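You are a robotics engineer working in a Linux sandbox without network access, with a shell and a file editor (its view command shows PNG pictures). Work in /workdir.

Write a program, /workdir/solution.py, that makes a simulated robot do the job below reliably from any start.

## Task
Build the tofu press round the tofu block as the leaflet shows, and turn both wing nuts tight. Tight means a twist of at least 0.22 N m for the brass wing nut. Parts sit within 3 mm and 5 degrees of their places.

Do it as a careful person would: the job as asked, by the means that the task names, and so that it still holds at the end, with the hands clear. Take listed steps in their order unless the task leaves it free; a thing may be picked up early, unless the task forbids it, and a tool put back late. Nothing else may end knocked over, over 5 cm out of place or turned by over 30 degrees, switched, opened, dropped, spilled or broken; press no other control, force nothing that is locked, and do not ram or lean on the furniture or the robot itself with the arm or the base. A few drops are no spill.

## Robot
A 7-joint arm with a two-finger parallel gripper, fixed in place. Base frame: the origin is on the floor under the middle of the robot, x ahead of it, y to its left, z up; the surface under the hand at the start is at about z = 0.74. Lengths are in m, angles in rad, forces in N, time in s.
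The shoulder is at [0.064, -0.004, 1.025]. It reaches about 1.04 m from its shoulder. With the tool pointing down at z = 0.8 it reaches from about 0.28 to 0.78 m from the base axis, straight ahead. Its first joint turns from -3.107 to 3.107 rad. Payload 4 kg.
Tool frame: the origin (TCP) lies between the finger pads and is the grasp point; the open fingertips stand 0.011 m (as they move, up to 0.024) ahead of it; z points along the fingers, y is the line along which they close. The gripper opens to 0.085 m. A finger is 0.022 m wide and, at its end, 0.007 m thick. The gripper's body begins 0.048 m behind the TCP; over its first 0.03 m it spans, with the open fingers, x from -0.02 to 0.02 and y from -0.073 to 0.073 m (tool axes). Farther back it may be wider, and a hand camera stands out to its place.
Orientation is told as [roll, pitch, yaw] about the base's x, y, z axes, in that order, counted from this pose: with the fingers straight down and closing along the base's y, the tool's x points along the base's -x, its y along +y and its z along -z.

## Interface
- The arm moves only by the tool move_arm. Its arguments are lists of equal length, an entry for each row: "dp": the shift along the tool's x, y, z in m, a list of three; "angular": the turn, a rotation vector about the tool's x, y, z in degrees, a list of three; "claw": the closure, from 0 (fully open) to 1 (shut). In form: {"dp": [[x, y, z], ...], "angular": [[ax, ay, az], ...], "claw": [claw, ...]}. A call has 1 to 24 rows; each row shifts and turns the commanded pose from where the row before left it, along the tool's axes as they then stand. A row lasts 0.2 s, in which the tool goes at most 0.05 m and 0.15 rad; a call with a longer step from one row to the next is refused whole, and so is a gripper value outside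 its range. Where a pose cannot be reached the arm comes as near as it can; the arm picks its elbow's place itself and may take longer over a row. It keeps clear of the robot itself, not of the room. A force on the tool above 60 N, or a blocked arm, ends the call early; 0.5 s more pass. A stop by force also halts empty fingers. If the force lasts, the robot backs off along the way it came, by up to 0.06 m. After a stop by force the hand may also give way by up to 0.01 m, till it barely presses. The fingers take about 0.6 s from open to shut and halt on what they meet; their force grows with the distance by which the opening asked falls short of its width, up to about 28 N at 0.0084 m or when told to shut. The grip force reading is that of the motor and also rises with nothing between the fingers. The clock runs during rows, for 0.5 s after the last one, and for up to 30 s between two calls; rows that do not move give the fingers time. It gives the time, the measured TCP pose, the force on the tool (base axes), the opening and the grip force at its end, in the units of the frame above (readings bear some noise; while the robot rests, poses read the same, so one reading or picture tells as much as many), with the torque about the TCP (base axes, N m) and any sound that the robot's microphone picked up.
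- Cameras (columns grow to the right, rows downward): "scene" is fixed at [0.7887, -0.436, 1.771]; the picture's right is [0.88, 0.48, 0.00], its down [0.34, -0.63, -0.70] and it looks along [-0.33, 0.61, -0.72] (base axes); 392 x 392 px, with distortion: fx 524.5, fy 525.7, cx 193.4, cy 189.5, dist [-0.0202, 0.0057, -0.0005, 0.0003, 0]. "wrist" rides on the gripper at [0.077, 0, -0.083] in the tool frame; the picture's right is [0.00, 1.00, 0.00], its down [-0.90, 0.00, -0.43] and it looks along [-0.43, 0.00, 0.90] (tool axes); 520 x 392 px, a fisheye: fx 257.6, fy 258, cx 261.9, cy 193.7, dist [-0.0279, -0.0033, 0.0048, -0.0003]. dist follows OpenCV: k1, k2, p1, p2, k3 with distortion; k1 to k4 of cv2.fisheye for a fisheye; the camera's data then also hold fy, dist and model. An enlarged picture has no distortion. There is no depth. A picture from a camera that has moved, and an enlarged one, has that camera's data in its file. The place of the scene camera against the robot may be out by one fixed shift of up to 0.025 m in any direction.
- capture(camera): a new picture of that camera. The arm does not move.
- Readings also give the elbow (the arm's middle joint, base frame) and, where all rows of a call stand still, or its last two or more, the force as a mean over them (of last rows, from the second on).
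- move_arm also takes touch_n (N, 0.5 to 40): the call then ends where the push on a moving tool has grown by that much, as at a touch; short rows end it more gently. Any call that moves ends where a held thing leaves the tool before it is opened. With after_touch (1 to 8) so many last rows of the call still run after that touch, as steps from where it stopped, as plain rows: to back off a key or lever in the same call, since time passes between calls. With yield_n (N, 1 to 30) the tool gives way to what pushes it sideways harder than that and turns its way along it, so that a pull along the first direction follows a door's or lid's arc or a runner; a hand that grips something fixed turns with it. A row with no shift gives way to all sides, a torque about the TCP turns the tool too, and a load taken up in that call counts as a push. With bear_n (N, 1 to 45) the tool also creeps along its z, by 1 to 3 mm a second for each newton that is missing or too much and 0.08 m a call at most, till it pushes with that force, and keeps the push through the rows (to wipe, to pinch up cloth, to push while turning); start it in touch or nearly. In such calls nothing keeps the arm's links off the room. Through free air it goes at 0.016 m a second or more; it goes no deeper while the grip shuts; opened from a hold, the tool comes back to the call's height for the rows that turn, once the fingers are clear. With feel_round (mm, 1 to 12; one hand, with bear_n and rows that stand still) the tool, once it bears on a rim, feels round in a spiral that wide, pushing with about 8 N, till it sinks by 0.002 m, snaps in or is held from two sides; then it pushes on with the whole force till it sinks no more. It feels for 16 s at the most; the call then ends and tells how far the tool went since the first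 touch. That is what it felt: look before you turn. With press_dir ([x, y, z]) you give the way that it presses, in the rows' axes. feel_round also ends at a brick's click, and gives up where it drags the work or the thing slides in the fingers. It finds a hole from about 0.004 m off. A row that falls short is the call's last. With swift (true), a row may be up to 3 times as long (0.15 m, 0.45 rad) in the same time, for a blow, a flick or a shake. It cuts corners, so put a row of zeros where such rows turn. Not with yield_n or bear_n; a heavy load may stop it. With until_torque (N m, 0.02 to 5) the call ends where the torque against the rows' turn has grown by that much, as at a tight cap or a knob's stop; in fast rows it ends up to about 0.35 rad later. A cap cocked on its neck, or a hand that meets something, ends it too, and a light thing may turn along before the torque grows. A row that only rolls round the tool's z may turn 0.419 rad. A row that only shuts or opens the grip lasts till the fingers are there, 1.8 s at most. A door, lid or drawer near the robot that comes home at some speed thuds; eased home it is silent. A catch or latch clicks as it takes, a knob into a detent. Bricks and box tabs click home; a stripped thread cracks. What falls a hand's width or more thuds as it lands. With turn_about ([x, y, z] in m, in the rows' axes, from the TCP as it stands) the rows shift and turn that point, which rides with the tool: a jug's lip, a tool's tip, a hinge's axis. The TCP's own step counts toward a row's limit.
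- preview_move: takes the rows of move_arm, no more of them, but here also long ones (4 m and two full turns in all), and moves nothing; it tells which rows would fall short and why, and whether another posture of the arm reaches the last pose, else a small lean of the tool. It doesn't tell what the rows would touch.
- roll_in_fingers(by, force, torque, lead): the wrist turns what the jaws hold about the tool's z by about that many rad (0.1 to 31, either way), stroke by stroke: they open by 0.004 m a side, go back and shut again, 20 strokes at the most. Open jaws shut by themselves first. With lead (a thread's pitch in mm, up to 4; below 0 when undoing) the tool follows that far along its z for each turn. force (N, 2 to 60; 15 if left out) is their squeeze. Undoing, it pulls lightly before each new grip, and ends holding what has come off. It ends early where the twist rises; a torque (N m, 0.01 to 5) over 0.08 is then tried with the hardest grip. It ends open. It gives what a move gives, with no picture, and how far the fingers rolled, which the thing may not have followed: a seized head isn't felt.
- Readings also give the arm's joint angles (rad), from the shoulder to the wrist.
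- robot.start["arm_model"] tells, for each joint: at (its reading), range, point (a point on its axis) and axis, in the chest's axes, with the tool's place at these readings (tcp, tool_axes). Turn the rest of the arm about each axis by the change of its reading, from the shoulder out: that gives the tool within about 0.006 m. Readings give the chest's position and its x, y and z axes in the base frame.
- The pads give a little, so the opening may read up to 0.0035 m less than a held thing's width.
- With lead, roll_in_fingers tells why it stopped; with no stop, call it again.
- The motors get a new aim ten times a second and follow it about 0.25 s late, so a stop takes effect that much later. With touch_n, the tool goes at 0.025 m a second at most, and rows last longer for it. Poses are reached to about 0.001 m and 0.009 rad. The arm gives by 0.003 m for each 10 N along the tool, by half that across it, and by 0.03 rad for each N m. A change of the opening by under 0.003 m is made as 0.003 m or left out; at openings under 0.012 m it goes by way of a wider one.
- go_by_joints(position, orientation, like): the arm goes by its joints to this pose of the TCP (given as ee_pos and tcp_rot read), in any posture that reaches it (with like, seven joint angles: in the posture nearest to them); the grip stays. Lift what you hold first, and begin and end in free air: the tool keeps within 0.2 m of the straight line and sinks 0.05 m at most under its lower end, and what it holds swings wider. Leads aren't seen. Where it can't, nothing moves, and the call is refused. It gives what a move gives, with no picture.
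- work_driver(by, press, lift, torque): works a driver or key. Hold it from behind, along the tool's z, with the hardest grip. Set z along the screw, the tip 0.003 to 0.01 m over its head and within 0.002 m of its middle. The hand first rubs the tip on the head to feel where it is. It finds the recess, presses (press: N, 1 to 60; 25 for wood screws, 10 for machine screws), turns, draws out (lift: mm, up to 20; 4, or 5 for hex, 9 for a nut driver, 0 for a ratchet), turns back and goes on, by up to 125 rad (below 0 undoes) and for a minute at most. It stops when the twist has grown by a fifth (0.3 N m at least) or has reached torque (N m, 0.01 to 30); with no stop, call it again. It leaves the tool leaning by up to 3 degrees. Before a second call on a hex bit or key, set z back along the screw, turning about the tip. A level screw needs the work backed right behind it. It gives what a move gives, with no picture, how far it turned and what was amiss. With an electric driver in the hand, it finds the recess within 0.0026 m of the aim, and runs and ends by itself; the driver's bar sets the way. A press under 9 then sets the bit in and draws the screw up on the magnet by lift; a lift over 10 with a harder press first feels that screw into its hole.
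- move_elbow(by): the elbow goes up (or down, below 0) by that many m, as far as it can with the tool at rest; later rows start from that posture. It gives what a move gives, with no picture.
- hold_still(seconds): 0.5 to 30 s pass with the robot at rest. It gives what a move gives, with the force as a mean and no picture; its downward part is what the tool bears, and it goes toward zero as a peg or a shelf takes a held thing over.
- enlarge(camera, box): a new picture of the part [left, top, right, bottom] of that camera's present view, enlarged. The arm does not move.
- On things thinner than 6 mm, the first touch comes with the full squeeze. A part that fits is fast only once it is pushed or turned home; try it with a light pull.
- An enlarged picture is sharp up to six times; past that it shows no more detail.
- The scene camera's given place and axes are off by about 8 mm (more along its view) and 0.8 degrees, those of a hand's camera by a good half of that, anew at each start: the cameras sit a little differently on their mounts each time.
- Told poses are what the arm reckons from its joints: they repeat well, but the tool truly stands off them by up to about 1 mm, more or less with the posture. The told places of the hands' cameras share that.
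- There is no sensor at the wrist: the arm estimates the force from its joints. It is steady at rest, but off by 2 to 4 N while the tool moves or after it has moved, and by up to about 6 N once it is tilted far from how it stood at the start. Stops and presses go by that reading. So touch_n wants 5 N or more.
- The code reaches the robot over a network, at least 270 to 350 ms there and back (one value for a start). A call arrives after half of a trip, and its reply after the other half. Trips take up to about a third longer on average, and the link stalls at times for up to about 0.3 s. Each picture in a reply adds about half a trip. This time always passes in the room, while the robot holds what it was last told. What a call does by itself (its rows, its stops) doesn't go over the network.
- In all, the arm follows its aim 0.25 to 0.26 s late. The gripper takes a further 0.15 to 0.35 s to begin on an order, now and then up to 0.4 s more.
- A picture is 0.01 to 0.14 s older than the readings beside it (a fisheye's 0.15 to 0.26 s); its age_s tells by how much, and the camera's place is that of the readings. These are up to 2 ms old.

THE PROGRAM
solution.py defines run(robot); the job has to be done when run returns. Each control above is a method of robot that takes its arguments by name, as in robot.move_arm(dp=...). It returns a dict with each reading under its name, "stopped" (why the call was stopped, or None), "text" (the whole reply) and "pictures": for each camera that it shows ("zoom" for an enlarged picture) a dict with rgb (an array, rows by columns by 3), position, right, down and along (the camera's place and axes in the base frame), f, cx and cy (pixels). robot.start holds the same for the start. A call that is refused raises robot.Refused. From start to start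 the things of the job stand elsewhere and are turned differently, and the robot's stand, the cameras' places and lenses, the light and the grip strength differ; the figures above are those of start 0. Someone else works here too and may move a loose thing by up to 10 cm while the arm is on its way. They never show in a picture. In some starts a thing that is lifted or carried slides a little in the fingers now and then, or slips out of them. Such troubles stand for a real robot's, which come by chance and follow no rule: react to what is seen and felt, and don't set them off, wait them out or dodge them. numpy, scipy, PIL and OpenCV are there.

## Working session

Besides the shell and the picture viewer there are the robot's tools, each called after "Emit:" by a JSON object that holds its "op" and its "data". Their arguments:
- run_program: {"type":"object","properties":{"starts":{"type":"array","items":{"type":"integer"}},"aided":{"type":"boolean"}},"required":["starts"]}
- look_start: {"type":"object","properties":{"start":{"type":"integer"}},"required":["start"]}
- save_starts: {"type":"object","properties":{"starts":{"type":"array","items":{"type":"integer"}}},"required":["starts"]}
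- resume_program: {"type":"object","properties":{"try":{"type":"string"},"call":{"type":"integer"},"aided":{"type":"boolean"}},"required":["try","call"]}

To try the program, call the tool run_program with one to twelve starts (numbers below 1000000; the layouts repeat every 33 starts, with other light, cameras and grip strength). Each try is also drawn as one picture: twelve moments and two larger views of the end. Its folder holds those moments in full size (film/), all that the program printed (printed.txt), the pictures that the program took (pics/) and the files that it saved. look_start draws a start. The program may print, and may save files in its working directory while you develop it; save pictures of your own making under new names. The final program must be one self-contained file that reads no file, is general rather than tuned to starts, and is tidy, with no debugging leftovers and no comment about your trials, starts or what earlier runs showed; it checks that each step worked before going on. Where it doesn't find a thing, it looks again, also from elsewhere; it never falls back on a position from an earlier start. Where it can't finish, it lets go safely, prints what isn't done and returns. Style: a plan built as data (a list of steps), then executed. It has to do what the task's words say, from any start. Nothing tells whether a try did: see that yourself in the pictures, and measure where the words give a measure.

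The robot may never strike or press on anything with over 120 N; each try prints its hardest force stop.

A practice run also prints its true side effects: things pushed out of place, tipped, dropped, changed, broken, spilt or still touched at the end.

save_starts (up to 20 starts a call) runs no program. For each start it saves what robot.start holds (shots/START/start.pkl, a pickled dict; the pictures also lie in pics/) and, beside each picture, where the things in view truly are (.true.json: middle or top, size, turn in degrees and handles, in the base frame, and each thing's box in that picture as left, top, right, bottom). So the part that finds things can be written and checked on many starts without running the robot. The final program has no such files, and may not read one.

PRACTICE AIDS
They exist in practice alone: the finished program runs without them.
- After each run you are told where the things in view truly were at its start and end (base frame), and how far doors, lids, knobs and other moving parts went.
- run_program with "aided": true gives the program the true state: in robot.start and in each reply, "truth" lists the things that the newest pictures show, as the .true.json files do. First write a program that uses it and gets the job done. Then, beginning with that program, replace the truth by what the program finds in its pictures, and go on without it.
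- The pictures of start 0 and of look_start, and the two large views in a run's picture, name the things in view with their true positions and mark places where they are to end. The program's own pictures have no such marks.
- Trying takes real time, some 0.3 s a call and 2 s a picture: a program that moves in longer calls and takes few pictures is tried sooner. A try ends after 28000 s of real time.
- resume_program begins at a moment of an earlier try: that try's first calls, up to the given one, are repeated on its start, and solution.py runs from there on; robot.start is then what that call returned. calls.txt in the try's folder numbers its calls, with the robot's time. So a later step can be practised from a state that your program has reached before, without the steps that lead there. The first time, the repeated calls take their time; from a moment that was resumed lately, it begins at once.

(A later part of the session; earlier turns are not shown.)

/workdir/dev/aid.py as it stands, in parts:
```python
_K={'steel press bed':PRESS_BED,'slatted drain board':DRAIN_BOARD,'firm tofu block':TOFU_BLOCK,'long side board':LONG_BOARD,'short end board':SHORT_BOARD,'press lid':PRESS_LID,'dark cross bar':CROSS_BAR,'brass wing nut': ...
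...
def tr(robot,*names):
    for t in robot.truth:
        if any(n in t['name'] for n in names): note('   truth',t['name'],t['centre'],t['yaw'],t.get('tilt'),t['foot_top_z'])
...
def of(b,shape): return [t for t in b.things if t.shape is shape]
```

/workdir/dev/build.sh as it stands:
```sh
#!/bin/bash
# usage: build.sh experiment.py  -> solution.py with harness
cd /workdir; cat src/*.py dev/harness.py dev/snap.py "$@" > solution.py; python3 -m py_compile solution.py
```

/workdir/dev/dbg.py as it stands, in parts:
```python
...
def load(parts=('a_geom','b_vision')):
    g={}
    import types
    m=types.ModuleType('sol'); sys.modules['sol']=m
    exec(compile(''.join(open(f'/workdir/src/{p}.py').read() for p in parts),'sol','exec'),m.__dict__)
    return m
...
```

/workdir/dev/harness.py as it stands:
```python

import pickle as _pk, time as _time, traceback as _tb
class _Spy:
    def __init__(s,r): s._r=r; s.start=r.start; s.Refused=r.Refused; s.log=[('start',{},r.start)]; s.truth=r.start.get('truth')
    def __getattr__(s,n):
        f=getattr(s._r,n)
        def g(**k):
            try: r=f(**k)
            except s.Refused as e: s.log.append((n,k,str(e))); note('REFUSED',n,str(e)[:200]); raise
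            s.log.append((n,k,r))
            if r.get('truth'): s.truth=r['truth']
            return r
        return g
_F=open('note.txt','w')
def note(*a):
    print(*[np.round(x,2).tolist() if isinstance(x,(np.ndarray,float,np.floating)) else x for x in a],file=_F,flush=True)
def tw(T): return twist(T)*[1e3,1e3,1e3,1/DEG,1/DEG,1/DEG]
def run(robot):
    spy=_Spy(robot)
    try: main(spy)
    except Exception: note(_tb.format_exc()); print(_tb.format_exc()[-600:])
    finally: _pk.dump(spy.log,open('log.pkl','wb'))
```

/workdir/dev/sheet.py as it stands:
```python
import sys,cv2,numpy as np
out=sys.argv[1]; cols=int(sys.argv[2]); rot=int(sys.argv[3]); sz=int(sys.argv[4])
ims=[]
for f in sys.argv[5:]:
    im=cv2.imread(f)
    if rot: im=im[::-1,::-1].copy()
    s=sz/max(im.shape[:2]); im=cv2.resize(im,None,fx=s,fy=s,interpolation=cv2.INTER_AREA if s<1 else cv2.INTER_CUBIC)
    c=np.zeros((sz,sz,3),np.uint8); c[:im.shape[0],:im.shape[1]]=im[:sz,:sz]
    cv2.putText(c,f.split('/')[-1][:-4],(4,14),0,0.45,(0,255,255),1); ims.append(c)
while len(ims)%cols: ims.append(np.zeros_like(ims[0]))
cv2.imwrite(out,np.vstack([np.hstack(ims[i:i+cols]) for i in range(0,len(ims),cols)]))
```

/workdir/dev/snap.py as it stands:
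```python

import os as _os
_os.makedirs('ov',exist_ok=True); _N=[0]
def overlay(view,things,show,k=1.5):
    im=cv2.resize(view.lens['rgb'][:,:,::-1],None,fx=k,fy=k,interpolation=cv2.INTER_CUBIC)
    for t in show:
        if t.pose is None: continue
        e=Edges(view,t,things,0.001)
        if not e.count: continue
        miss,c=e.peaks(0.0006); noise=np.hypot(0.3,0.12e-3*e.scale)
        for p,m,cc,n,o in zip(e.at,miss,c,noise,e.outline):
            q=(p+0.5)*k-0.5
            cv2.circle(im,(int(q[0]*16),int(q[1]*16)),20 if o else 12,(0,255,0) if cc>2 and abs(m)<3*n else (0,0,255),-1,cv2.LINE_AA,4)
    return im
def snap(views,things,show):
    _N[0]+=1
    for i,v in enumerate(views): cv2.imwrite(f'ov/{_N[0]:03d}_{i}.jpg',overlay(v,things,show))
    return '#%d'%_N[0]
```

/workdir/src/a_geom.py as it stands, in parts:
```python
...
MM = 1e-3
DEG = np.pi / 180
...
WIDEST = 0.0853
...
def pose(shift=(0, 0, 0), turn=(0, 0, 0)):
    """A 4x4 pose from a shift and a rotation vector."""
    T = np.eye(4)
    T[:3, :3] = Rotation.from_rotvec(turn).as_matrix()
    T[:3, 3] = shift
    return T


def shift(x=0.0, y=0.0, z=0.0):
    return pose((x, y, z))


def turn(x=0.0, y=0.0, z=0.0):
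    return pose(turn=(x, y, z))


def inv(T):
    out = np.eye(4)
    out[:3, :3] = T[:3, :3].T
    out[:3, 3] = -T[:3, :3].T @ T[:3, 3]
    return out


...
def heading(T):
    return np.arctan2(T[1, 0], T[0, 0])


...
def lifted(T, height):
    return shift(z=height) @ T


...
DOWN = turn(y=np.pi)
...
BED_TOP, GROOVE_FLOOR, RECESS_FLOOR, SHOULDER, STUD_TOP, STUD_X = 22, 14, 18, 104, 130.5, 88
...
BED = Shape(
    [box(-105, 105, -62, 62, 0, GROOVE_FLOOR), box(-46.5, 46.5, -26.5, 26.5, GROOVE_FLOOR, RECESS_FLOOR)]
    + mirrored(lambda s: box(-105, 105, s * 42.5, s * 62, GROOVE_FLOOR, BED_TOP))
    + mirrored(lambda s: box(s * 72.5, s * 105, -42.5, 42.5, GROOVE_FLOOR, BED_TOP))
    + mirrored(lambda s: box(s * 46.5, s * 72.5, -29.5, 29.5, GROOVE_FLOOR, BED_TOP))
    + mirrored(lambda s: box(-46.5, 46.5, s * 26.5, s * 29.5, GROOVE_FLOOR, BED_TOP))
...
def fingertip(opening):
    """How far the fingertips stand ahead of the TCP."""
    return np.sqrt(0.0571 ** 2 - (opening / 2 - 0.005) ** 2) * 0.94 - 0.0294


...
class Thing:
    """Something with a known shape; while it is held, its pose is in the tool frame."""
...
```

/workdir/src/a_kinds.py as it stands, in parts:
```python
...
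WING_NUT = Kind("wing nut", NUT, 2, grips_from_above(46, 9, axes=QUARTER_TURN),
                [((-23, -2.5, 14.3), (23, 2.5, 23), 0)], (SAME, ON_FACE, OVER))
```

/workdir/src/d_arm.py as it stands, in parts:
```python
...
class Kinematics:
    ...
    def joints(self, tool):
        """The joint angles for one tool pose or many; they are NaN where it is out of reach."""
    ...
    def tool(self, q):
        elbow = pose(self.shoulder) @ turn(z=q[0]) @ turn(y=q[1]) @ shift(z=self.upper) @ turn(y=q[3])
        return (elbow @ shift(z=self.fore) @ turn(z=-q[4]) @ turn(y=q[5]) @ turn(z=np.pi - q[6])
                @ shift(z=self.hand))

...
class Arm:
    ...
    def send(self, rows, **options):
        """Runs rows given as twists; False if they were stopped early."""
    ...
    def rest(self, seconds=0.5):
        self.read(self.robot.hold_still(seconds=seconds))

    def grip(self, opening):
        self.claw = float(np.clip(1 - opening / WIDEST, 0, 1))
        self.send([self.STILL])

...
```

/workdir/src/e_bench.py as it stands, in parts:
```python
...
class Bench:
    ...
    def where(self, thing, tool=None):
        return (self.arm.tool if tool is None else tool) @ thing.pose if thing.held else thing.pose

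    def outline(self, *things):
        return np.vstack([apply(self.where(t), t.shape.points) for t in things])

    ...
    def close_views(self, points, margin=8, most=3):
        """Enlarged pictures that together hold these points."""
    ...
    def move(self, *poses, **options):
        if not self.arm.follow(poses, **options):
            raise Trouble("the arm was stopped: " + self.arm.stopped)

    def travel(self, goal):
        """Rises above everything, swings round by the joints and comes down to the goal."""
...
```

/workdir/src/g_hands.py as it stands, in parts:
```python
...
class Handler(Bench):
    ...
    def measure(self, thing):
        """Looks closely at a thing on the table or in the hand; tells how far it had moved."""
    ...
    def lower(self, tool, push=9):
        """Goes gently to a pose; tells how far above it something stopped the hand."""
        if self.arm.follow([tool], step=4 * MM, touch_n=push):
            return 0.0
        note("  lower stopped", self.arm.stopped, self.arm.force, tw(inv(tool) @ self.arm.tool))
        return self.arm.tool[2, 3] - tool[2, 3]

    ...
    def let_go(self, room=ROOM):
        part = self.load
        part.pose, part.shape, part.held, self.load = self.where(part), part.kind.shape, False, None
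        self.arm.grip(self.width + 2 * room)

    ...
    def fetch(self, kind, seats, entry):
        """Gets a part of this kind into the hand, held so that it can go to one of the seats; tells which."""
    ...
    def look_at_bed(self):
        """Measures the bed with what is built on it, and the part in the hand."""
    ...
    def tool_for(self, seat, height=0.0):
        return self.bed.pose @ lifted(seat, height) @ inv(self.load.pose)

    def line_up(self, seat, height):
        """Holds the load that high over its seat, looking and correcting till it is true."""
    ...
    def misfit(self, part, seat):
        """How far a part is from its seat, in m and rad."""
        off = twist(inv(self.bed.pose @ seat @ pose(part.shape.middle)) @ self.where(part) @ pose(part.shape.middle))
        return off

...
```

```bash
cd /workdir; tail -3 runs/019_start2/calls.txt; python3 - <<'E'
import pickle
s=pickle.load(open('/workdir/shots/2/start.pkl','rb')); print(s['arm_model']['range'])
E
cat >> dev/aid.py <<'E'
def save_state(b,name='state.pkl'):
    _pk.dump(([(t.name,t.pose,t.placed,t.held) for t in b.things],b.camera.error,b.camera.mount,b.rim,b.arm.claw,b.width),open(name,'wb'))
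def resumed(robot,cls,run,name='state.pkl'):
    st=_pk.load(open(f'/workdir/runs/{run}/{name}','rb')); now=robot.start
    robot.start=_pk.load(open(f'/workdir/shots/{int(run.split("start")[1])%33}/start.pkl','rb'))
    b=cls(robot); robot.start=now; b.arm.rest(); b.arm.aim=b.arm.tool
    KN={k.name:k for k in _K.values()}
    b.things=[Thing(t[0],KN[t[0]].shape,t[1],len(t)>3 and t[3],t[2],KN[t[0]]) for t in st[0]]
    b.camera.error,b.camera.mount,b.rim=st[1:4]; b.bed=of(b,BED)[0]; b.load=next((t for t in b.things if t.held),None)
    b.arm.claw=st[4] if len(st)>4 else 1-b.arm.opening/WIDEST; b.width=st[5] if len(st)>4 else 0
    return b
E
cat > dev/x5.py <<'E'

def main(robot):
    b=resumed(robot,Handler,'019_start2'); arm=b.arm
    seats=[shift(.088,0,STUD_TOP*MM)@turn(z=a) for a in np.arange(12)*30*DEG]
    seat=b.fetch(WING_NUT,seats,.01); tr(robot,'nut')
    q=[(b.kin.joints(b.tool_for(s,.01))[6],i) for i,s in enumerate(seats)]; note(np.array(q))
    seat=seats[min(q,key=lambda t:abs(np.nan_to_num(t[0],nan=9)-1.5))[1]]
    b.travel(b.tool_for(seat,.04)); b.measure(b.load); b.look_at_bed()
    b.line_up(seat,.005); note(b.misfit(b.load,seat)*1000,arm.angles); tr(robot,'nut')
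    arm.rest(); save_state(b); note('END',len(robot.log))
E
dev/build.sh dev/aid.py dev/x5.py
```

```text
293 448.7 s enlarge
294 449.1 s enlarge
295 451.5 s move_arm
[[-3.05433, 3.05433], [-2.19911, 2.19911], [-3.05433, 3.05433], [0.03491, 2.53073], [-3.05433, 3.05433], [-2.04204, 2.04204], [-3.05433, 3.05433]]
```

Emit:
{"op": "resume_program", "data": {"try": "019_start2", "call": 295, "aided": true}}

```text
start 2: the program ran to its end; ended at 527 s after 40 calls; force stops 0; side effects: tp nut1 is still touched; picture: runs/020_start2/film.png
truly, at the start (base frame, m): steel press bed middle [0.417, 0.099, 0.805], turned 116.0 degrees; slatted drain board middle [0.601, 0.104, 0.747], turned -107.0 degrees; firm tofu block middle [0.411, -0.133, 0.765], turned -120.0 degrees; long side board middle [0.57, 0.385, 0.78], turned -124.0 degrees; long side board middle [0.612, 0.357, 0.78], turned -124.0 degrees; short end board middle [0.487, 0.441, 0.776], turned -124.0 degrees; short end board middle [0.529, 0.413, 0.776], turned -124.0 degrees; press lid middle [0.357, -0.296, 0.755], turned -29.0 degrees; dark cross bar middle [0.591, -0.147, 0.747], turned 80.0 degrees; brass wing nut middle [0.348, 0.27, 0.749], turned -104.0 degrees; brass wing nut middle [0.301, 0.436, 0.749], turned 60.0 degrees; blue tofu dish middle [0.411, -0.133, 0.745], turned -117.0 degrees; leaflet middle [0.794, 0.058, 0.873], turned -91.0 degrees; board rack middle [0.549, 0.399, 0.749], turned -124.0 degrees
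truly, at the end (base frame, m): steel press bed middle [0.417, 0.099, 0.805], turned 116.0 degrees; long side board middle [0.384, 0.083, 0.788], turned 116.0 degrees; long side board middle [0.449, 0.115, 0.788], turned 116.0 degrees; short end board middle [0.44, 0.05, 0.792], turned -154.0 degrees; short end board middle [0.393, 0.148, 0.792], turned 26.0 degrees; press lid middle [0.417, 0.098, 0.828], turned -64.0 degrees; dark cross bar middle [0.417, 0.099, 0.851], turned 116.0 degrees; brass wing nut middle [0.348, 0.27, 0.749], turned -104.0 degrees; brass wing nut middle [0.379, 0.178, 0.888], turned -155.0 degrees; board rack middle [0.549, 0.399, 0.749], turned -124.0 degrees; blue tofu dish middle [0.411, -0.133, 0.745], turned -117.0 degrees; leaflet middle [0.794, 0.058, 0.873], turned -91.0 degrees
```

```bash
cd /workdir; R=$(ls -d runs/*|tail -1); echo $R; cat $R/note.txt; tail -2 $R/calls.txt; ls $R/ov
```

```text
runs/020_start2
 move wing nut False 7.94 [290.61, 442.0, 749.0, 80.93, 46.72, 46.72] [350.0, 470.0, 740.0, 0.0, 0.0, 150.0]
  measure #1 wing nut 0.89 [-0.85, 0.04, -0.32, 0.02, -0.77, -0.07]
  grip wing nut 46.0 None [1.06, -0.7, 0.6]
  measure #2 wing nut 0.87 [-0.14, 0.47, 0.79, 1.92, -0.04, -0.12]
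  measure #3 wing nut 0.86 [-0.02, 0.19, 0.4, 0.36, -0.03, -0.11]
  measure #4 wing nut 0.78 [-0.25, -0.5, -0.0, 0.0, 0.0, 0.36]
 move wing nut True 0.08 [350.47, 470.31, 740.0, -0.0, 0.0, 150.36] [378.11, 178.46, 870.54, 0.01, -0.01, 115.89]
  measure #5 wing nut 0.95 [0.08, -0.22, -0.06, -0.02, -0.02, -0.41]
  grip wing nut 46.0 None [-0.28, 0.97, 0.97]
  measure #6 wing nut 0.98 [-0.1, -0.48, -0.06, -0.32, 0.0, 0.01]
   truth brass wing nut [0.348, 0.27, 0.749] -104.0 90 [0.74, 0.758]
   truth brass wing nut [0.351, 0.471, 0.833] 149.0 0 [0.821, 0.845]
[[-0.06, 0.0], [0.46, 1.0], [0.98, 2.0], [1.5, 3.0], [2.03, 4.0], [2.55, 5.0], [nan, 6.0], [-2.67, 7.0], [-2.15, 8.0], [-1.62, 9.0], [-1.1, 10.0], [-0.58, 11.0]]
  measure #7 wing nut 0.92 [-0.07, -0.15, 0.15, 0.25, 0.02, -0.07]
  bed #8 [-0.41, -0.33, 0.27, 0.01, 0.01, 0.02] [0.97, 0.5] [0.06, -0.49, 0.5, -0.12, 0.1, -0.19] [0.91, 0.19]
  bed #9 [-0.23, -0.04, -0.11, -0.01, -0.0, 0.01] [0.95, 0.44] [-0.07, 0.19, -0.36, -0.45, 0.03, -0.1] [0.94, 0.24]
[0.18, 0.01, 5.06, 2.62, 4.84, -0.64] [0.49, 0.32, -0.04, 1.98, 0.03, 0.84, 1.48]
   truth brass wing nut [0.348, 0.27, 0.749] -104.0 90 [0.74, 0.758]
   truth brass wing nut [0.379, 0.178, 0.888] -155.0 1 [0.875, 0.9]
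END 41
334 525.3 s move_arm
335 526.6 s hold_still
001_0.jpg
002_0.jpg
003_0.jpg
004_0.jpg
005_0.jpg
006_0.jpg
007_0.jpg
008_0.jpg
008_1.jpg
009_0.jpg
009_1.jpg
```

```bash
cd /workdir/runs/020_start2; python3 ../../dev/sheet.py ../../out/a.png 3 0 450 ov/001_0.jpg ov/002_0.jpg ov/004_0.jpg ov/006_0.jpg ov/009_0.jpg ov/009_1.jpg; cd /workdir; cat > dev/x6.py <<'E'

def main(robot):
    b=resumed(robot,Handler,'020_start2'); arm=b.arm; nut=b.load
    stud=b.bed.pose@shift(.088,0,STUD_TOP*MM)
    def st(tag): note(tag,tw(inv(stud)@b.where(nut) if nut.held else inv(stud)@arm.tool),'F',arm.force,'T',np.round(arm.torque,3).tolist(),'q7',arm.angles[6],'op',arm.opening*1000,arm.stopped); tr2()
    def tr2():
        arm.robot.capture(camera='wrist')
        for t in robot.truth:
            if 'nut' in t['name'] and t['centre'][2]>.8: note('      truth',np.array(t['centre'])*1000,t['yaw'],t['tilt'],np.array(t['foot_top_z'])*1000)
    st('start')
    arm.send([arm.STILL]*10,bear_n=6); st('bear'); note(arm.text)
    b.close_views(b.outline(nut),20)
    for k in range(4):
        arm.send([np.r_[0,0,0,0,0,-15*DEG]]*3,bear_n=6); st('back')  if k<0 else None
        break
    for k in range(4):
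        arm.send([np.r_[0,0,0,0,0,15*DEG]]*4,bear_n=6,until_torque=.15); st('turn')
    note(arm.text)
    b.close_views(b.outline(nut),20)
    b.let_go(6*MM); st('open'); b.close_views(b.outline(nut),20); save_state(b)
E
dev/build.sh dev/aid.py dev/x6.py
```

```text
(no output)
```

View /workdir/out/a.png

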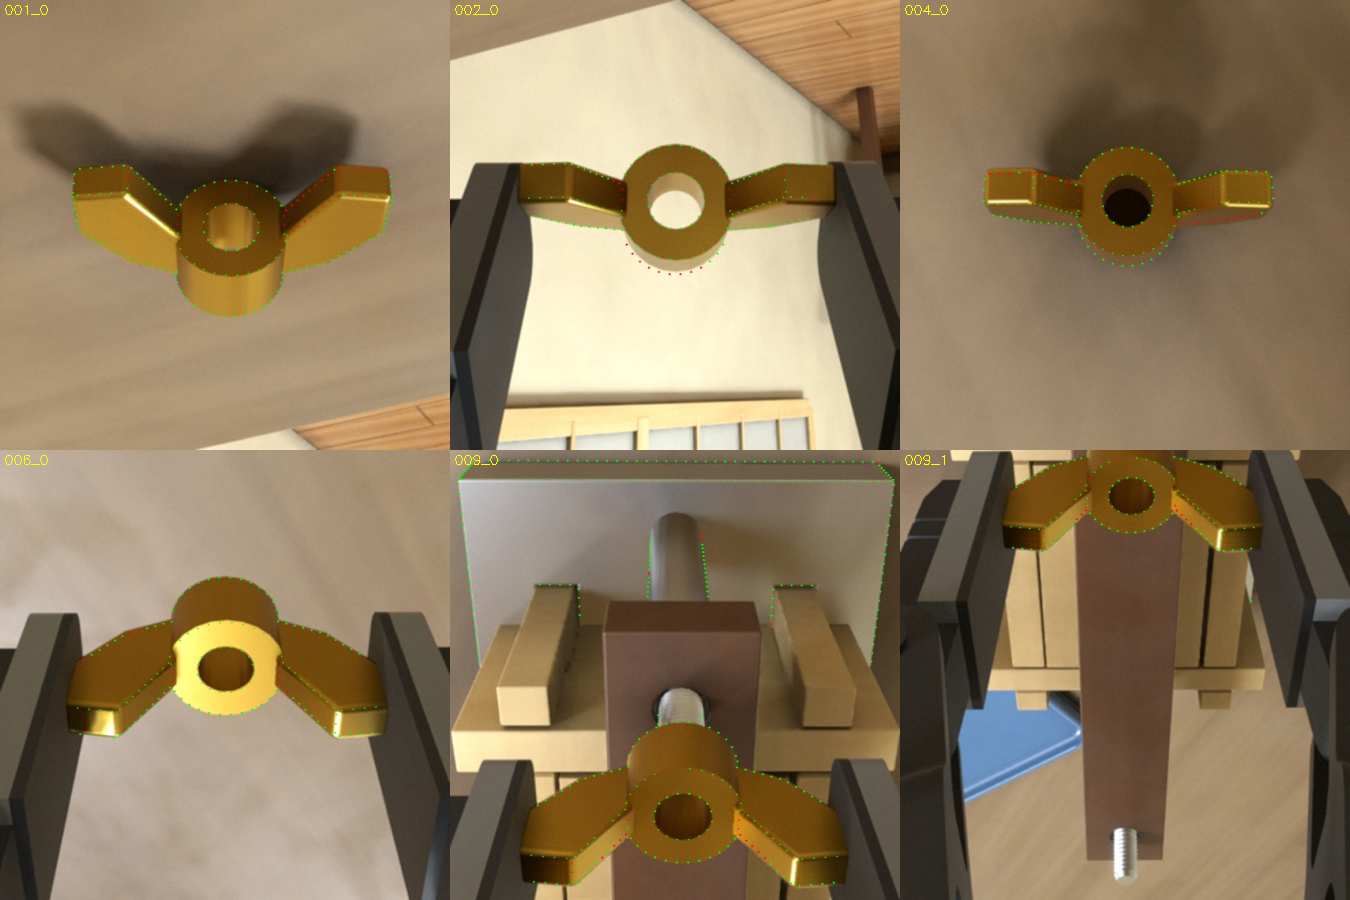

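Emit:
{"op": "resume_program", "data": {"try": "020_start2", "call": 335, "aided": true}}

```text
start 2: the program ran to its end; ended at 547 s after 18 calls; force stops 0; side effects: none; picture: runs/021_start2/film.png
truly, at the start (base frame, m): steel press bed middle [0.417, 0.099, 0.805], turned 116.0 degrees; slatted drain board middle [0.601, 0.104, 0.747], turned -107.0 degrees; firm tofu block middle [0.411, -0.133, 0.765], turned -120.0 degrees; long side board middle [0.57, 0.385, 0.78], turned -124.0 degrees; long side board middle [0.612, 0.357, 0.78], turned -124.0 degrees; short end board middle [0.487, 0.441, 0.776], turned -124.0 degrees; short end board middle [0.529, 0.413, 0.776], turned -124.0 degrees; press lid middle [0.357, -0.296, 0.755], turned -29.0 degrees; dark cross bar middle [0.591, -0.147, 0.747], turned 80.0 degrees; brass wing nut middle [0.348, 0.27, 0.749], turned -104.0 degrees; brass wing nut middle [0.301, 0.436, 0.749], turned 60.0 degrees; blue tofu dish middle [0.411, -0.133, 0.745], turned -117.0 degrees; leaflet middle [0.794, 0.058, 0.873], turned -91.0 degrees; board rack middle [0.549, 0.399, 0.749], turned -124.0 degrees
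truly, at the end (base frame, m): steel press bed middle [0.417, 0.099, 0.805], turned 116.0 degrees; long side board middle [0.384, 0.083, 0.788], turned 116.0 degrees; long side board middle [0.449, 0.115, 0.788], turned 116.0 degrees; short end board middle [0.44, 0.05, 0.792], turned -154.0 degrees; short end board middle [0.393, 0.148, 0.792], turned 26.0 degrees; press lid middle [0.417, 0.098, 0.828], turned -64.0 degrees; dark cross bar middle [0.417, 0.099, 0.851], turned 116.0 degrees; brass wing nut middle [0.348, 0.27, 0.749], turned -104.0 degrees; brass wing nut middle [0.379, 0.178, 0.877], turned -27.0 degrees; board rack middle [0.549, 0.399, 0.749], turned -124.0 degrees; blue tofu dish middle [0.411, -0.133, 0.745], turned -117.0 degrees; leaflet middle [0.794, 0.058, 0.873], turned -91.0 degrees
```

```bash
cd /workdir; R=$(ls -d runs/*|tail -1); echo $R; cat $R/note.txt; tail -1 $R/calls.txt; python3 dev/sheet.py out/a.png 3 0 450 $(ls $R/pics/*zoom.png | tail -3)
```

```text
runs/021_start2
start [0.1, -0.28, 4.96, -0.1, 0.34, 89.96] F [-0.14, -0.36, -0.1] T [-0.05, -0.1, 0.05] q7 1.48 op 46.0 None
      truth [379.0, 178.0, 888.0] -155.0 1 [875.0, 900.0]
bear [0.42, -0.13, -5.34, -0.1, 0.16, 89.9] F [-1.46, 1.48, 2.99] T [-0.22, -0.04, 0.03] q7 1.48 op 46.0 None
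      truth [379.0, 178.0, 877.0] -154.0 0 [865.0, 889.0]
clock: 531.3
ee_pos: [0.3788, 0.1777, 0.8957]
tcp_rot: [0.0, -0.012, -1.114]
wrist_force: [-2.2, 2.2, 4.1]
mean force: [-1.46, 1.48, 2.99]
wrist_torque: [-0.22, -0.04, 0.03]
opening: 0.046
gripper_force: 40.7
joint angles: [0.487, 0.335, -0.037, 1.998, 0.033, 0.81, 1.485]
elbow: [0.1849, 0.06, 1.4222]
joints allow a turn about the tool's z of: [5.934, -2.793]
chest position: [0.0001, -0.0, 1.0246]
chest axes: [[1.0, 0.0, 0.0001], [0.0, 1.0, 0.0], [-0.0001, 0.0, 1.0]]
turn [-0.81, 0.34, -7.54, -0.02, 0.55, 64.24] F [-4.8, -3.3, 4.3] T [-0.35, 0.08, 0.11] q7 1.06 op 16.8 None
      truth [379.0, 178.0, 877.0] 111.0 0 [865.0, 889.0]
turn [0.07, 0.97, -8.13, -0.41, 0.94, 4.2] F [-8.6, -2.2, 6.1] T [-0.13, 0.28, 0.06] q7 0.12 op 16.8 None
      truth [379.0, 178.0, 877.0] 52.0 0 [865.0, 889.0]
turn [0.68, 0.77, -8.31, -0.86, 1.1, -55.87] F [-7.7, 0.4, 2.9] T [0.03, 0.09, -0.01] q7 -0.81 op 16.8 None
      truth [379.0, 178.0, 877.0] -8.0 0 [865.0, 889.0]
turn [0.85, 0.58, -8.31, -0.83, 0.98, -74.49] F [-0.4, -1.3, 0.6] T [-0.1, 0.09, 0.0] q7 -1.09 op 16.8 stopped in row 2: the torque grew by the amount asked; the commanded pose is now the measured one
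      truth [379.0, 178.0, 877.0] -27.0 0 [865.0, 889.0]
clock: 544.0
ee_pos: [0.377, 0.1798, 0.8927]
tcp_rot: [0.002, 0.009, 2.3]
wrist_force: [-0.4, -1.3, 0.6]
wrist_torque: [-0.1, 0.09, 0.0]
opening: 0.0168
gripper_force: 40.6
joint angles: [0.958, 0.367, 0.571, 2.021, -0.253, 0.824, -1.086]
elbow: [0.1541, 0.1219, 1.4159]
joints allow a turn about the tool's z of: [2.967, -5.76]
chest position: [0.0002, -0.0, 1.0246]
chest axes: [[1.0, 0.0, 0.0], [0.0, 1.0, 0.0], [0.0, 0.0, 1.0]]
stopped in row 2: the torque grew by the amount asked; the commanded pose is now the measured one
open [2.25, 0.66, 22.02, 24.76, -177.76, -0.06] F [0.3, -0.75, 0.09] T [-0.08, 0.05, 0.04] q7 -1.09 op 58.0 None
      truth [379.0, 178.0, 877.0] -27.0 0 [865.0, 889.0]
353 547.2 s enlarge
```

View /workdir/out/a.png

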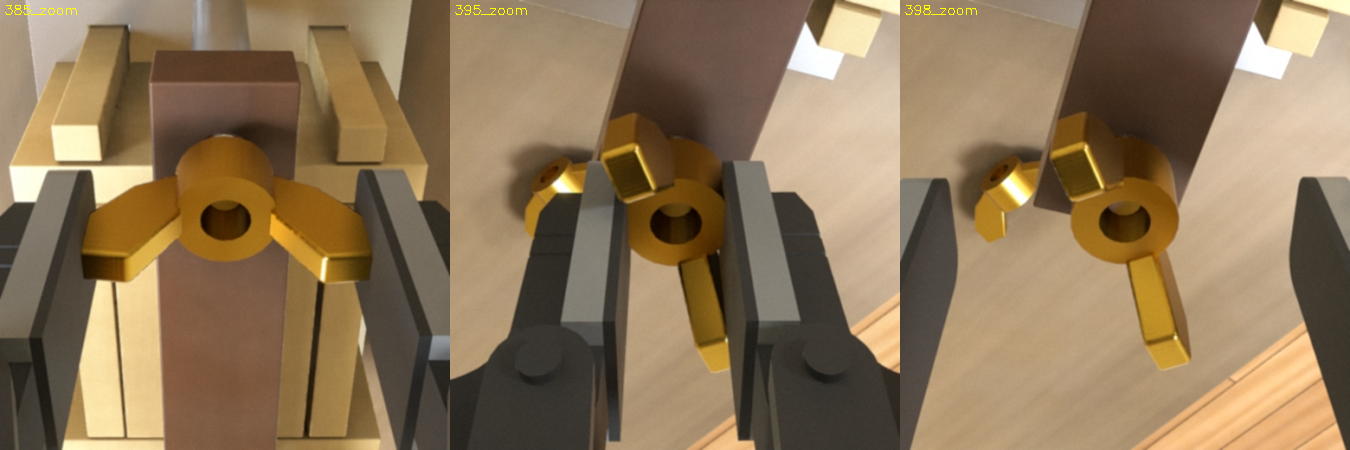

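```bash
cd /workdir; cat > dev/x6.py <<'E'

def main(robot):
    b=resumed(robot,Handler,'020_start2'); arm=b.arm; nut=b.load
    stud=b.bed.pose@shift(.088,0,STUD_TOP*MM)
    def st(tag,t=True):
        note(tag,(inv(stud)@arm.tool)[:3,3]*1000,'F',arm.force,'Tz',round(arm.torque[2],3),'q',arm.angles[[2,6]],'op',arm.opening*1000,arm.stopped, 'SOUND '+arm.text if 'sound' in arm.text else '')
        if t: tr2()
    def tr2():
        arm.robot.capture(camera='wrist')
        for t in robot.truth:
            if 'nut' in t['name'] and t['centre'][2]>.8: note('      truth',np.array(t['centre'])*1000,t['yaw'],t['tilt'],np.array(t['foot_top_z'])*1000)
    st('start')
    note(b.lower(lifted(arm.tool,-.012),5)); st('lowered')
    b.let_go(8*MM); st('open')
    def hub(z,a): return stud@turn(z=heading(inv(stud)@nut.pose)+a)@shift(z=z)@DOWN@shift(z=-fingertip(.018))
    a=min((0,np.pi,),key=lambda a:abs(np.nan_to_num(b.kin.joints(hub(0,a))[6],nan=9)-1.5)); note(b.kin.joints(hub(0,a)))
    def roll(angle,n,dz=0,**o): return arm.send([np.r_[0,0,dz/n,0,0,angle/n]]*n+[arm.STILL]*2,**o)
    z=-.002
    b.move(hub(z,a)); st('aligned')
    for k in range(16):
        arm.grip(0); st('shut %d'%k,False); t0=arm.torque[2]
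        for j in range(2):
            roll(np.pi/2,6,.0003,until_torque=.25); st('   turned',j==1)
            if arm.stopped: break
        if arm.stopped: break
        arm.grip(.06); roll(-np.pi,8); z-=.0006; b.move(hub(z,a))
    save_state(b); note('CALLS',len(robot.log)-1)
    for k in range(14):
        roll(3*DEG,2); arm.rest(); st(' more',k%2)
E
dev/build.sh dev/aid.py dev/x6.py
```

```text
(no output)
```

Emit:
{"op": "resume_program", "data": {"try": "020_start2", "call": 335, "aided": true}}

```text
start 2: the program ran to its end; ended at 699 s after 101 calls; force stops 0; side effects: tp nut1 is still touched; picture: runs/022_start2/film.png
truly, at the start (base frame, m): steel press bed middle [0.417, 0.099, 0.805], turned 116.0 degrees; slatted drain board middle [0.601, 0.104, 0.747], turned -107.0 degrees; firm tofu block middle [0.411, -0.133, 0.765], turned -120.0 degrees; long side board middle [0.57, 0.385, 0.78], turned -124.0 degrees; long side board middle [0.612, 0.357, 0.78], turned -124.0 degrees; short end board middle [0.487, 0.441, 0.776], turned -124.0 degrees; short end board middle [0.529, 0.413, 0.776], turned -124.0 degrees; press lid middle [0.357, -0.296, 0.755], turned -29.0 degrees; dark cross bar middle [0.591, -0.147, 0.747], turned 80.0 degrees; brass wing nut middle [0.348, 0.27, 0.749], turned -104.0 degrees; brass wing nut middle [0.301, 0.436, 0.749], turned 60.0 degrees; blue tofu dish middle [0.411, -0.133, 0.745], turned -117.0 degrees; leaflet middle [0.794, 0.058, 0.873], turned -91.0 degrees; board rack middle [0.549, 0.399, 0.749], turned -124.0 degrees
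truly, at the end (base frame, m): steel press bed middle [0.417, 0.099, 0.805], turned 116.0 degrees; long side board middle [0.384, 0.083, 0.788], turned 116.0 degrees; long side board middle [0.449, 0.115, 0.788], turned 116.0 degrees; short end board middle [0.44, 0.05, 0.792], turned -154.0 degrees; short end board middle [0.393, 0.147, 0.792], turned 26.0 degrees; press lid middle [0.417, 0.098, 0.828], turned -64.0 degrees; dark cross bar middle [0.417, 0.099, 0.851], turned 116.0 degrees; brass wing nut middle [0.348, 0.27, 0.749], turned -104.0 degrees; brass wing nut middle [0.378, 0.178, 0.872], turned 118.0 degrees; board rack middle [0.549, 0.399, 0.749], turned -124.0 degrees; blue tofu dish middle [0.411, -0.133, 0.745], turned -117.0 degrees; leaflet middle [0.794, 0.058, 0.873], turned -91.0 degrees
```

```bash
cd /workdir; R=$(ls -d runs/*|tail -1); echo $R; cat $R/note.txt | cut -c1-220; tail -1 $R/calls.txt
```

```text
runs/022_start2
start [-0.65, -0.04, 35.32] F [-0.14, -0.36, -0.1] Tz 0.05 q [-0.04, 1.48] op 46.0 None 
      truth [379.0, 178.0, 888.0] -155.0 1 [875.0, 900.0]
  lower stopped stopped in row 4: the force on the tool changed by as much as was asked; the commanded pose now lies on the row's line, as far along as the tool got [-0.4, 1.7, 0.4] [0.46, -0.31, -1.81, 0.12, 0.11, 0.06]
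0.0
lowered [-0.16, 0.27, 25.12] F [-0.4, 1.7, 0.4] Tz 0.03 q [-0.04, 1.48] op 46.0 stopped in row 4: the force on the tool changed by as much as was asked; the commanded pose now lies on the row's line, as far along as the 
      truth [379.0, 178.0, 877.0] -155.0 0 [865.0, 889.0]
open [-0.25, 0.32, 25.02] F [-0.45, 1.55, 0.25] Tz 0.01 q [-0.04, 1.48] op 62.4 None 
      truth [379.0, 178.0, 877.0] -155.0 0 [865.0, 889.0]
[0.51, 0.33, 0.0, 2.0, 0.0, 0.81, -0.06]
aligned [-0.52, 0.23, 22.82] F [-0.08, 0.3, -0.14] Tz -0.07 q [0.33, 0.1] op 62.4 None 
      truth [379.0, 178.0, 877.0] -155.0 0 [865.0, 889.0]
shut 0 [0.38, 0.24, 22.92] F [-0.47, 1.1, -0.15] Tz -0.06 q [0.32, 0.1] op 18.0 None 
   turned [0.34, 0.15, 22.62] F [-0.29, 2.88, 0.69] Tz 0.02 q [1.13, -0.99] op 18.0 None 
   turned [0.16, 0.01, 22.52] F [-0.83, 1.19, 0.2] Tz 0.0 q [1.54, -2.23] op 18.0 None 
      truth [379.0, 178.0, 877.0] 26.0 0 [865.0, 889.0]
shut 1 [0.42, 0.55, 22.32] F [-0.8, 1.37, 0.44] Tz -0.05 q [-0.82, -0.52] op 18.0 None 
   turned [0.51, 0.28, 22.02] F [-1.47, 3.23, 0.1] Tz -0.01 q [0.38, -1.44] op 18.0 None 
   turned [0.2, 0.1, 21.82] F [0.76, 1.37, -0.99] Tz 0.02 q [1.31, -2.41] op 18.0 None 
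      truth [379.0, 178.0, 876.0] -153.0 0 [864.0, 888.0]
shut 2 [0.38, 0.24, 21.92] F [0.02, 1.93, 0.32] Tz 0.15 q [-1.09, -0.72] op 18.0 None 
   turned [0.07, 0.05, 21.52] F [-0.88, 0.87, 0.12] Tz -0.08 q [0.1, -1.57] op 18.0 None 
   turned [0.11, 0.14, 21.32] F [-1.22, 0.03, -0.11] Tz -0.01 q [1.31, -2.41] op 18.0 None 
      truth [379.0, 178.0, 875.0] 27.0 0 [863.0, 887.0]
shut 3 [0.29, 0.5, 20.92] F [-0.77, 0.75, 0.21] Tz -0.04 q [-1.09, -0.72] op 18.0 None 
   turned [0.56, 0.15, 20.52] F [-3.28, 3.75, 1.53] Tz 0.03 q [0.11, -1.58] op 18.0 None 
   turned [0.25, -0.26, 20.62] F [-0.56, 0.74, -0.49] Tz -0.04 q [1.31, -2.41] op 18.0 None 
      truth [379.0, 178.0, 875.0] -153.0 0 [863.0, 887.0]
shut 4 [0.43, 0.1, 20.72] F [0.12, 0.97, 0.03] Tz -0.01 q [-1.08, -0.72] op 18.0 None 
   turned [0.34, 0.15, 20.42] F [-0.59, -0.22, -0.68] Tz -0.03 q [0.11, -1.57] op 18.0 None 
   turned [0.25, 0.19, 20.22] F [-0.66, -0.81, 0.21] Tz 0.02 q [1.32, -2.41] op 18.0 None 
      truth [379.0, 178.0, 874.0] 28.0 0 [862.0, 886.0]
shut 5 [0.24, 0.41, 20.02] F [-1.16, 0.96, 0.28] Tz 0.03 q [-1.09, -0.72] op 18.0 None 
   turned [0.38, 0.24, 19.72] F [-0.95, 1.15, 0.47] Tz -0.05 q [0.11, -1.57] op 18.0 None 
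   turned [0.11, -0.08, 19.32] F [-1.42, 0.14, 0.19] Tz -0.1 q [1.31, -2.4] op 18.0 None 
      truth [379.0, 178.0, 874.0] -152.0 0 [862.0, 886.0]
shut 6 [0.38, 0.24, 18.92] F [-0.9, 0.74, 0.38] Tz -0.06 q [-1.08, -0.72] op 18.0 None 
   turned [0.2, 0.32, 18.62] F [-0.35, 0.42, -0.59] Tz 0.04 q [0.11, -1.57] op 18.0 None 
   turned [0.24, 0.41, 18.42] F [0.57, -2.14, -0.21] Tz 0.15 q [1.31, -2.41] op 18.0 None 
      truth [378.0, 178.0, 873.0] 29.0 0 [861.0, 885.0]
shut 7 [0.33, 0.37, 18.82] F [-0.71, 0.15, 0.16] Tz 0.04 q [-1.08, -0.72] op 18.0 None 
   turned [0.33, 0.37, 18.42] F [0.7, -0.26, 0.17] Tz 0.06 q [0.11, -1.57] op 18.0 None 
   turned [0.2, 0.1, 18.12] F [-0.43, -0.36, 0.34] Tz 0.03 q [1.31, -2.4] op 18.0 None 
      truth [378.0, 178.0, 872.0] -151.0 0 [860.0, 884.0]
shut 8 [0.37, 0.68, 17.82] F [0.12, 1.82, 0.08] Tz -0.08 q [-1.08, -0.73] op 18.0 None 
   turned [0.47, 0.42, 17.62] F [-1.5, 1.4, 0.0] Tz -0.01 q [-0.42, -1.15] op 18.0 stopped in row 4: the torque grew by the amount asked; the commanded pose is now the measured one 
CALLS 66
 more [0.56, 0.37, 17.62] F [-0.54, 0.68, -0.36] Tz 0.0 q [-0.41, -1.19] op 18.0 None 
 more [0.56, 0.37, 17.52] F [-0.53, 0.08, -0.26] Tz -0.03 q [-0.4, -1.23] op 18.0 None 
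      truth [378.0, 178.0, 872.0] 153.0 0 [860.0, 884.0]
 more [0.56, 0.37, 17.52] F [-0.07, 0.07, -0.12] Tz 0.08 q [-0.38, -1.28] op 18.0 None 
 more [0.56, 0.37, 17.52] F [-0.15, 1.04, 0.38] Tz -0.02 q [-0.37, -1.32] op 18.0 None 
      truth [378.0, 178.0, 872.0] 147.0 0 [860.0, 884.0]
 more [0.56, 0.37, 17.52] F [-0.43, 0.77, 0.45] Tz 0.05 q [-0.35, -1.36] op 18.0 None 
 more [0.56, 0.37, 17.52] F [0.6, 0.23, 0.39] Tz 0.03 q [-0.34, -1.41] op 18.0 None 
      truth [378.0, 178.0, 872.0] 141.0 0 [860.0, 884.0]
 more [0.51, 0.28, 17.52] F [0.17, 0.75, 0.67] Tz 0.05 q [-0.32, -1.45] op 18.0 None 
 more [0.51, 0.28, 17.52] F [-1.02, 0.51, 1.02] Tz -0.01 q [-0.31, -1.5] op 18.0 None 
      truth [378.0, 178.0, 872.0] 135.0 0 [860.0, 884.0]
 more [0.51, 0.28, 17.52] F [-0.41, 0.07, 0.53] Tz -0.05 q [-0.3, -1.54] op 18.0 None 
 more [0.51, 0.28, 17.52] F [0.3, 0.63, 0.91] Tz 0.04 q [-0.28, -1.59] op 18.0 None 
      truth [378.0, 178.0, 872.0] 129.0 0 [860.0, 884.0]
 more [0.6, 0.24, 17.42] F [-0.85, 0.22, 0.2] Tz 0.14 q [-0.27, -1.63] op 18.0 None 
 more [0.6, 0.24, 17.42] F [-1.27, 0.42, -0.17] Tz -0.01 q [-0.26, -1.68] op 18.0 None 
      truth [378.0, 178.0, 872.0] 123.0 0 [860.0, 884.0]
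 more [0.6, 0.24, 17.42] F [-1.08, 0.21, 1.06] Tz 0.1 q [-0.24, -1.72] op 18.0 None 
 more [0.6, 0.24, 17.42] F [-0.78, 0.94, 0.16] Tz -0.02 q [-0.23, -1.76] op 18.0 None 
      truth [378.0, 178.0, 872.0] 118.0 0 [860.0, 884.0]
436 698.8 s capture
```

```bash
cd /workdir; cat > dev/x6.py <<'E'

def main(robot):
    b=resumed(robot,Handler,'022_start2'); arm=b.arm
    stud=b.bed.pose@shift(.088,0,STUD_TOP*MM)
    def tq(n):
        v=[]
        for _ in range(n): arm.rest(); v.append(arm.torque[2])
        return np.array([np.mean(v),np.std(v)])
    def st(tag,n,t=True):
        s=arm.stopped; x=arm.text; T=tq(n)
        note(tag,(inv(stud)@arm.tool)[:3,3]*1000,'yaw',heading(arm.tool)/DEG,heading(arm.aim)/DEG,'F',arm.force,'Tz',T,'op',arm.opening*1000,s and s[:30], 'SOUND '+x[-200:] if 'sound' in x else '')
        if t: tr2()
    def tr2():
        arm.robot.capture(camera='wrist')
        for t in robot.truth:
            if 'nut' in t['name'] and t['centre'][2]>.8: note('      truth',np.array(t['centre'])*1000,t['yaw'],t['tilt'],np.array(t['foot_top_z'])*1000)
    def roll(angle,n,dz=0,**o): return arm.send([np.r_[0,0,dz/n,0,0,angle/n]]*n+[arm.STILL]*2,**o)
    note(arm.text); home=arm.tool@turn(z=-np.pi/2)
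    arm.grip(.06); roll(-np.pi/2,4); roll(-np.pi/2,4); home=arm.aim; hit=False
    for k in range(6):
        arm.grip(0); st('shut %d'%k,4,False)
        for j in range(6):
            roll(np.pi/6,3); T=tq(3); note('   ',j,T,arm.opening*1000)
            if abs(T[0])>.14: hit=True; break
        if hit: break
        arm.grip(.06); roll(-np.pi,8); b.move(home)
    save_state(b); note('CALLS',len(robot.log)-1)
    for k in range(24):
        st(' more',6,k%3==0); roll(5*DEG,2)
    st('end',6); arm.grip(.06); st('open',6)
E
dev/build.sh dev/aid.py dev/x6.py
```

```text
(no output)
```

Emit:
{"op": "resume_program", "data": {"try": "022_start2", "call": 436, "aided": true}}

```text
start 2: the program ran to its end; ended at 1124 s after 312 calls; force stops 0; side effects: none; picture: runs/023_start2/film.png
truly, at the start (base frame, m): steel press bed middle [0.417, 0.099, 0.805], turned 116.0 degrees; slatted drain board middle [0.601, 0.104, 0.747], turned -107.0 degrees; firm tofu block middle [0.411, -0.133, 0.765], turned -120.0 degrees; long side board middle [0.57, 0.385, 0.78], turned -124.0 degrees; long side board middle [0.612, 0.357, 0.78], turned -124.0 degrees; short end board middle [0.487, 0.441, 0.776], turned -124.0 degrees; short end board middle [0.529, 0.413, 0.776], turned -124.0 degrees; press lid middle [0.357, -0.296, 0.755], turned -29.0 degrees; dark cross bar middle [0.591, -0.147, 0.747], turned 80.0 degrees; brass wing nut middle [0.348, 0.27, 0.749], turned -104.0 degrees; brass wing nut middle [0.301, 0.436, 0.749], turned 60.0 degrees; blue tofu dish middle [0.411, -0.133, 0.745], turned -117.0 degrees; leaflet middle [0.794, 0.058, 0.873], turned -91.0 degrees; board rack middle [0.549, 0.399, 0.749], turned -124.0 degrees
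truly, at the end (base frame, m): steel press bed middle [0.417, 0.099, 0.805], turned 116.0 degrees; slatted drain board middle [0.417, 0.099, 0.765], turned 116.0 degrees; long side board middle [0.384, 0.083, 0.788], turned 116.0 degrees; long side board middle [0.449, 0.114, 0.788], turned 116.0 degrees; short end board middle [0.44, 0.05, 0.792], turned -154.0 degrees; short end board middle [0.393, 0.148, 0.792], turned 26.0 degrees; press lid middle [0.417, 0.098, 0.828], turned -64.0 degrees; dark cross bar middle [0.417, 0.099, 0.851], turned 115.0 degrees; brass wing nut middle [0.348, 0.27, 0.749], turned -104.0 degrees; brass wing nut middle [0.379, 0.179, 0.87], turned 88.0 degrees; board rack middle [0.549, 0.399, 0.749], turned -124.0 degrees; blue tofu dish middle [0.411, -0.133, 0.745], turned -117.0 degrees; leaflet middle [0.794, 0.058, 0.873], turned -91.0 degrees
```

```bash
cd /workdir; R=$(ls -d runs/*|tail -1); echo $R; cat $R/note.txt | cut -c1-260; tail -1 $R/calls.txt
```

```text
runs/023_start2
clock: 700.2
ee_pos: [0.3783, 0.1784, 0.8881]
tcp_rot: [0.0, -0.005, 1.992]
wrist_force: [-0.8, 1.0, 0.2]
mean force: [-0.76, 0.9, 0.18]
wrist_torque: [-0.12, -0.2, -0.02]
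opening: 0.018
gripper_force: 40.7
joint angles: [0.328, 0.361, -0.227, 2.005, 0.105, 0.787, -1.765]
elbow: [0.2011, 0.042, 1.419]
chest position: [0.0002, -0.0, 1.0246]
chest axes: [[1.0, 0.0, 0.0], [0.0, 1.0, 0.0], [0.0, 0.0, 1.0]]
shut 0 [0.2, 0.1, 17.92] yaw 113.88 114.13 F [1.3, 1.18, -0.89] Tz [0.06, 0.0] op 18.0 None 
    0 [-0.01, 0.01] 18.0
    1 [0.02, 0.0] 18.0
    2 [-0.04, 0.0] 18.0
    3 [-0.08, 0.0] 18.0
    4 [-0.1, 0.02] 18.0
    5 [0.05, 0.0] 18.0
shut 1 [0.11, 0.14, 18.22] yaw 114.22 114.13 F [0.57, 0.46, 0.67] Tz [-0.02, 0.0] op 18.0 None 
    0 [0.01, 0.0] 18.0
    1 [0.07, 0.01] 18.0
    2 [0.13, 0.03] 18.0
    3 [0.06, 0.0] 18.0
    4 [0.02, 0.03] 18.0
    5 [-0.0, 0.0] 18.0
shut 2 [0.34, 0.15, 16.92] yaw 114.11 114.13 F [0.16, 0.2, 0.67] Tz [0.05, 0.01] op 18.0 None 
    0 [-0.01, 0.02] 18.0
    1 [0.04, 0.0] 18.0
    2 [-0.03, 0.02] 18.0
    3 [0.14, 0.04] 18.0
    4 [0.04, 0.03] 18.0
    5 [0.09, 0.02] 18.0
shut 3 [0.33, 0.37, 18.02] yaw 114.11 114.13 F [-0.41, 1.63, 1.18] Tz [-0.01, 0.0] op 18.0 None 
    0 [0.07, 0.01] 18.0
    1 [-0.08, 0.0] 18.0
    2 [0.07, 0.04] 18.0
    3 [0.21, 0.03] 16.8
CALLS 121
 more [0.07, 0.05, 17.62] yaw -5.59 -5.73 F [-1.17, 1.02, 0.84] Tz [0.19, 0.03] op 16.8 None 
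      truth [378.0, 178.0, 870.0] -162.0 0 [858.0, 882.0]
 more [0.02, 0.19, 17.62] yaw -10.58 -10.54 F [-0.67, 1.36, 0.56] Tz [0.14, 0.09] op 16.8 None 
 more [0.07, 0.28, 17.62] yaw -15.62 -15.47 F [-0.63, 0.93, 0.31] Tz [0.07, 0.09] op 16.8 None 
 more [0.07, 0.28, 17.62] yaw -20.32 -20.05 F [-0.92, 0.39, 1.6] Tz [0.26, 0.11] op 16.8 None 
      truth [378.0, 178.0, 870.0] -176.0 0 [858.0, 882.0]
 more [0.2, 0.32, 17.62] yaw -25.19 -24.86 F [-0.71, 0.67, 1.11] Tz [0.24, 0.16] op 16.8 None 
 more [0.2, 0.32, 17.62] yaw -30.23 -29.85 F [-0.51, 0.27, -0.05] Tz [0.48, 0.11] op 16.8 None 
 more [0.2, 0.32, 17.62] yaw -35.21 -34.55 F [-0.44, 0.35, 0.03] Tz [0.5, 0.15] op 16.8 None 
      truth [379.0, 178.0, 870.0] 170.0 0 [858.0, 882.0]
 more [0.2, 0.32, 17.62] yaw -39.91 -39.07 F [-1.24, 0.87, 0.7] Tz [0.84, 0.15] op 16.8 None 
 more [0.33, 0.37, 17.72] yaw -44.72 -43.94 F [-0.68, 0.5, 0.82] Tz [0.84, 0.14] op 17.3 None 
 more [0.33, 0.37, 17.72] yaw -49.77 -48.87 F [0.76, 0.18, 0.74] Tz [0.81, 0.12] op 17.3 None 
      truth [379.0, 178.0, 870.0] 156.0 0 [858.0, 882.0]
 more [0.33, 0.37, 17.72] yaw -54.58 -53.68 F [0.3, 0.55, 1.11] Tz [0.88, 0.16] op 17.3 None 
 more [0.33, 0.37, 17.82] yaw -59.39 -58.55 F [-0.9, 0.45, 1.34] Tz [0.79, 0.12] op 17.3 None 
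 more [0.29, 0.28, 17.82] yaw -64.38 -63.42 F [-0.49, -0.19, 0.75] Tz [0.81, 0.24] op 17.3 None 
      truth [379.0, 178.0, 870.0] 142.0 0 [858.0, 882.0]
 more [0.29, 0.28, 17.82] yaw -69.59 -68.42 F [-0.23, 0.0, 0.71] Tz [0.88, 0.15] op 17.5 None 
 more [0.38, 0.24, 17.82] yaw -74.52 -73.42 F [-0.31, -0.54, 1.08] Tz [0.93, 0.16] op 17.5 None 
 more [0.38, 0.24, 17.82] yaw -79.27 -78.42 F [-0.03, -0.81, 0.21] Tz [0.95, 0.15] op 17.5 None 
      truth [379.0, 178.0, 870.0] 128.0 0 [858.0, 882.0]
 more [0.25, 0.19, 17.92] yaw -84.32 -83.42 F [0.12, 0.53, 0.76] Tz [0.92, 0.04] op 18.0 None 
 more [0.34, 0.15, 17.82] yaw -89.19 -88.42 F [0.67, -0.36, 1.12] Tz [1.23, 0.07] op 18.0 None 
 more [0.43, 0.1, 17.82] yaw -93.88 -93.42 F [-0.01, 0.39, 0.88] Tz [1.27, 0.1] op 18.0 None 
      truth [379.0, 178.0, 870.0] 114.0 0 [858.0, 882.0]
 more [0.52, 0.06, 17.82] yaw -98.81 -98.42 F [0.06, 0.73, 0.6] Tz [1.26, 0.12] op 18.4 None 
 more [1.1, -0.34, 17.82] yaw -103.62 -103.24 F [0.0, 1.29, 1.11] Tz [1.35, 0.05] op 18.7 None 
 more [1.1, -0.34, 17.72] yaw -108.9 -108.24 F [0.61, 3.04, 0.66] Tz [1.22, 0.08] op 19.2 None 
      truth [379.0, 179.0, 870.0] 101.0 0 [858.0, 882.0]
 more [0.88, -0.34, 17.72] yaw -113.88 -113.24 F [2.02, 1.34, 0.41] Tz [1.16, 0.08] op 19.2 None 
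 more [0.92, -0.47, 17.72] yaw -118.58 -118.14 F [-0.11, 0.84, 0.03] Tz [1.22, 0.09] op 19.6 None 
end [0.83, -0.43, 17.72] yaw -123.79 -123.14 F [3.03, 0.97, 0.5] Tz [1.3, 0.02] op 19.9 None 
      truth [379.0, 179.0, 870.0] 88.0 0 [858.0, 882.0]
open [0.47, 0.19, 17.62] yaw -125.8 -125.55 F [-0.08, -0.24, -0.47] Tz [0.04, 0.01] op 60.4 None 
      truth [379.0, 179.0, 870.0] 88.0 0 [858.0, 882.0]
748 1123.8 s capture
```

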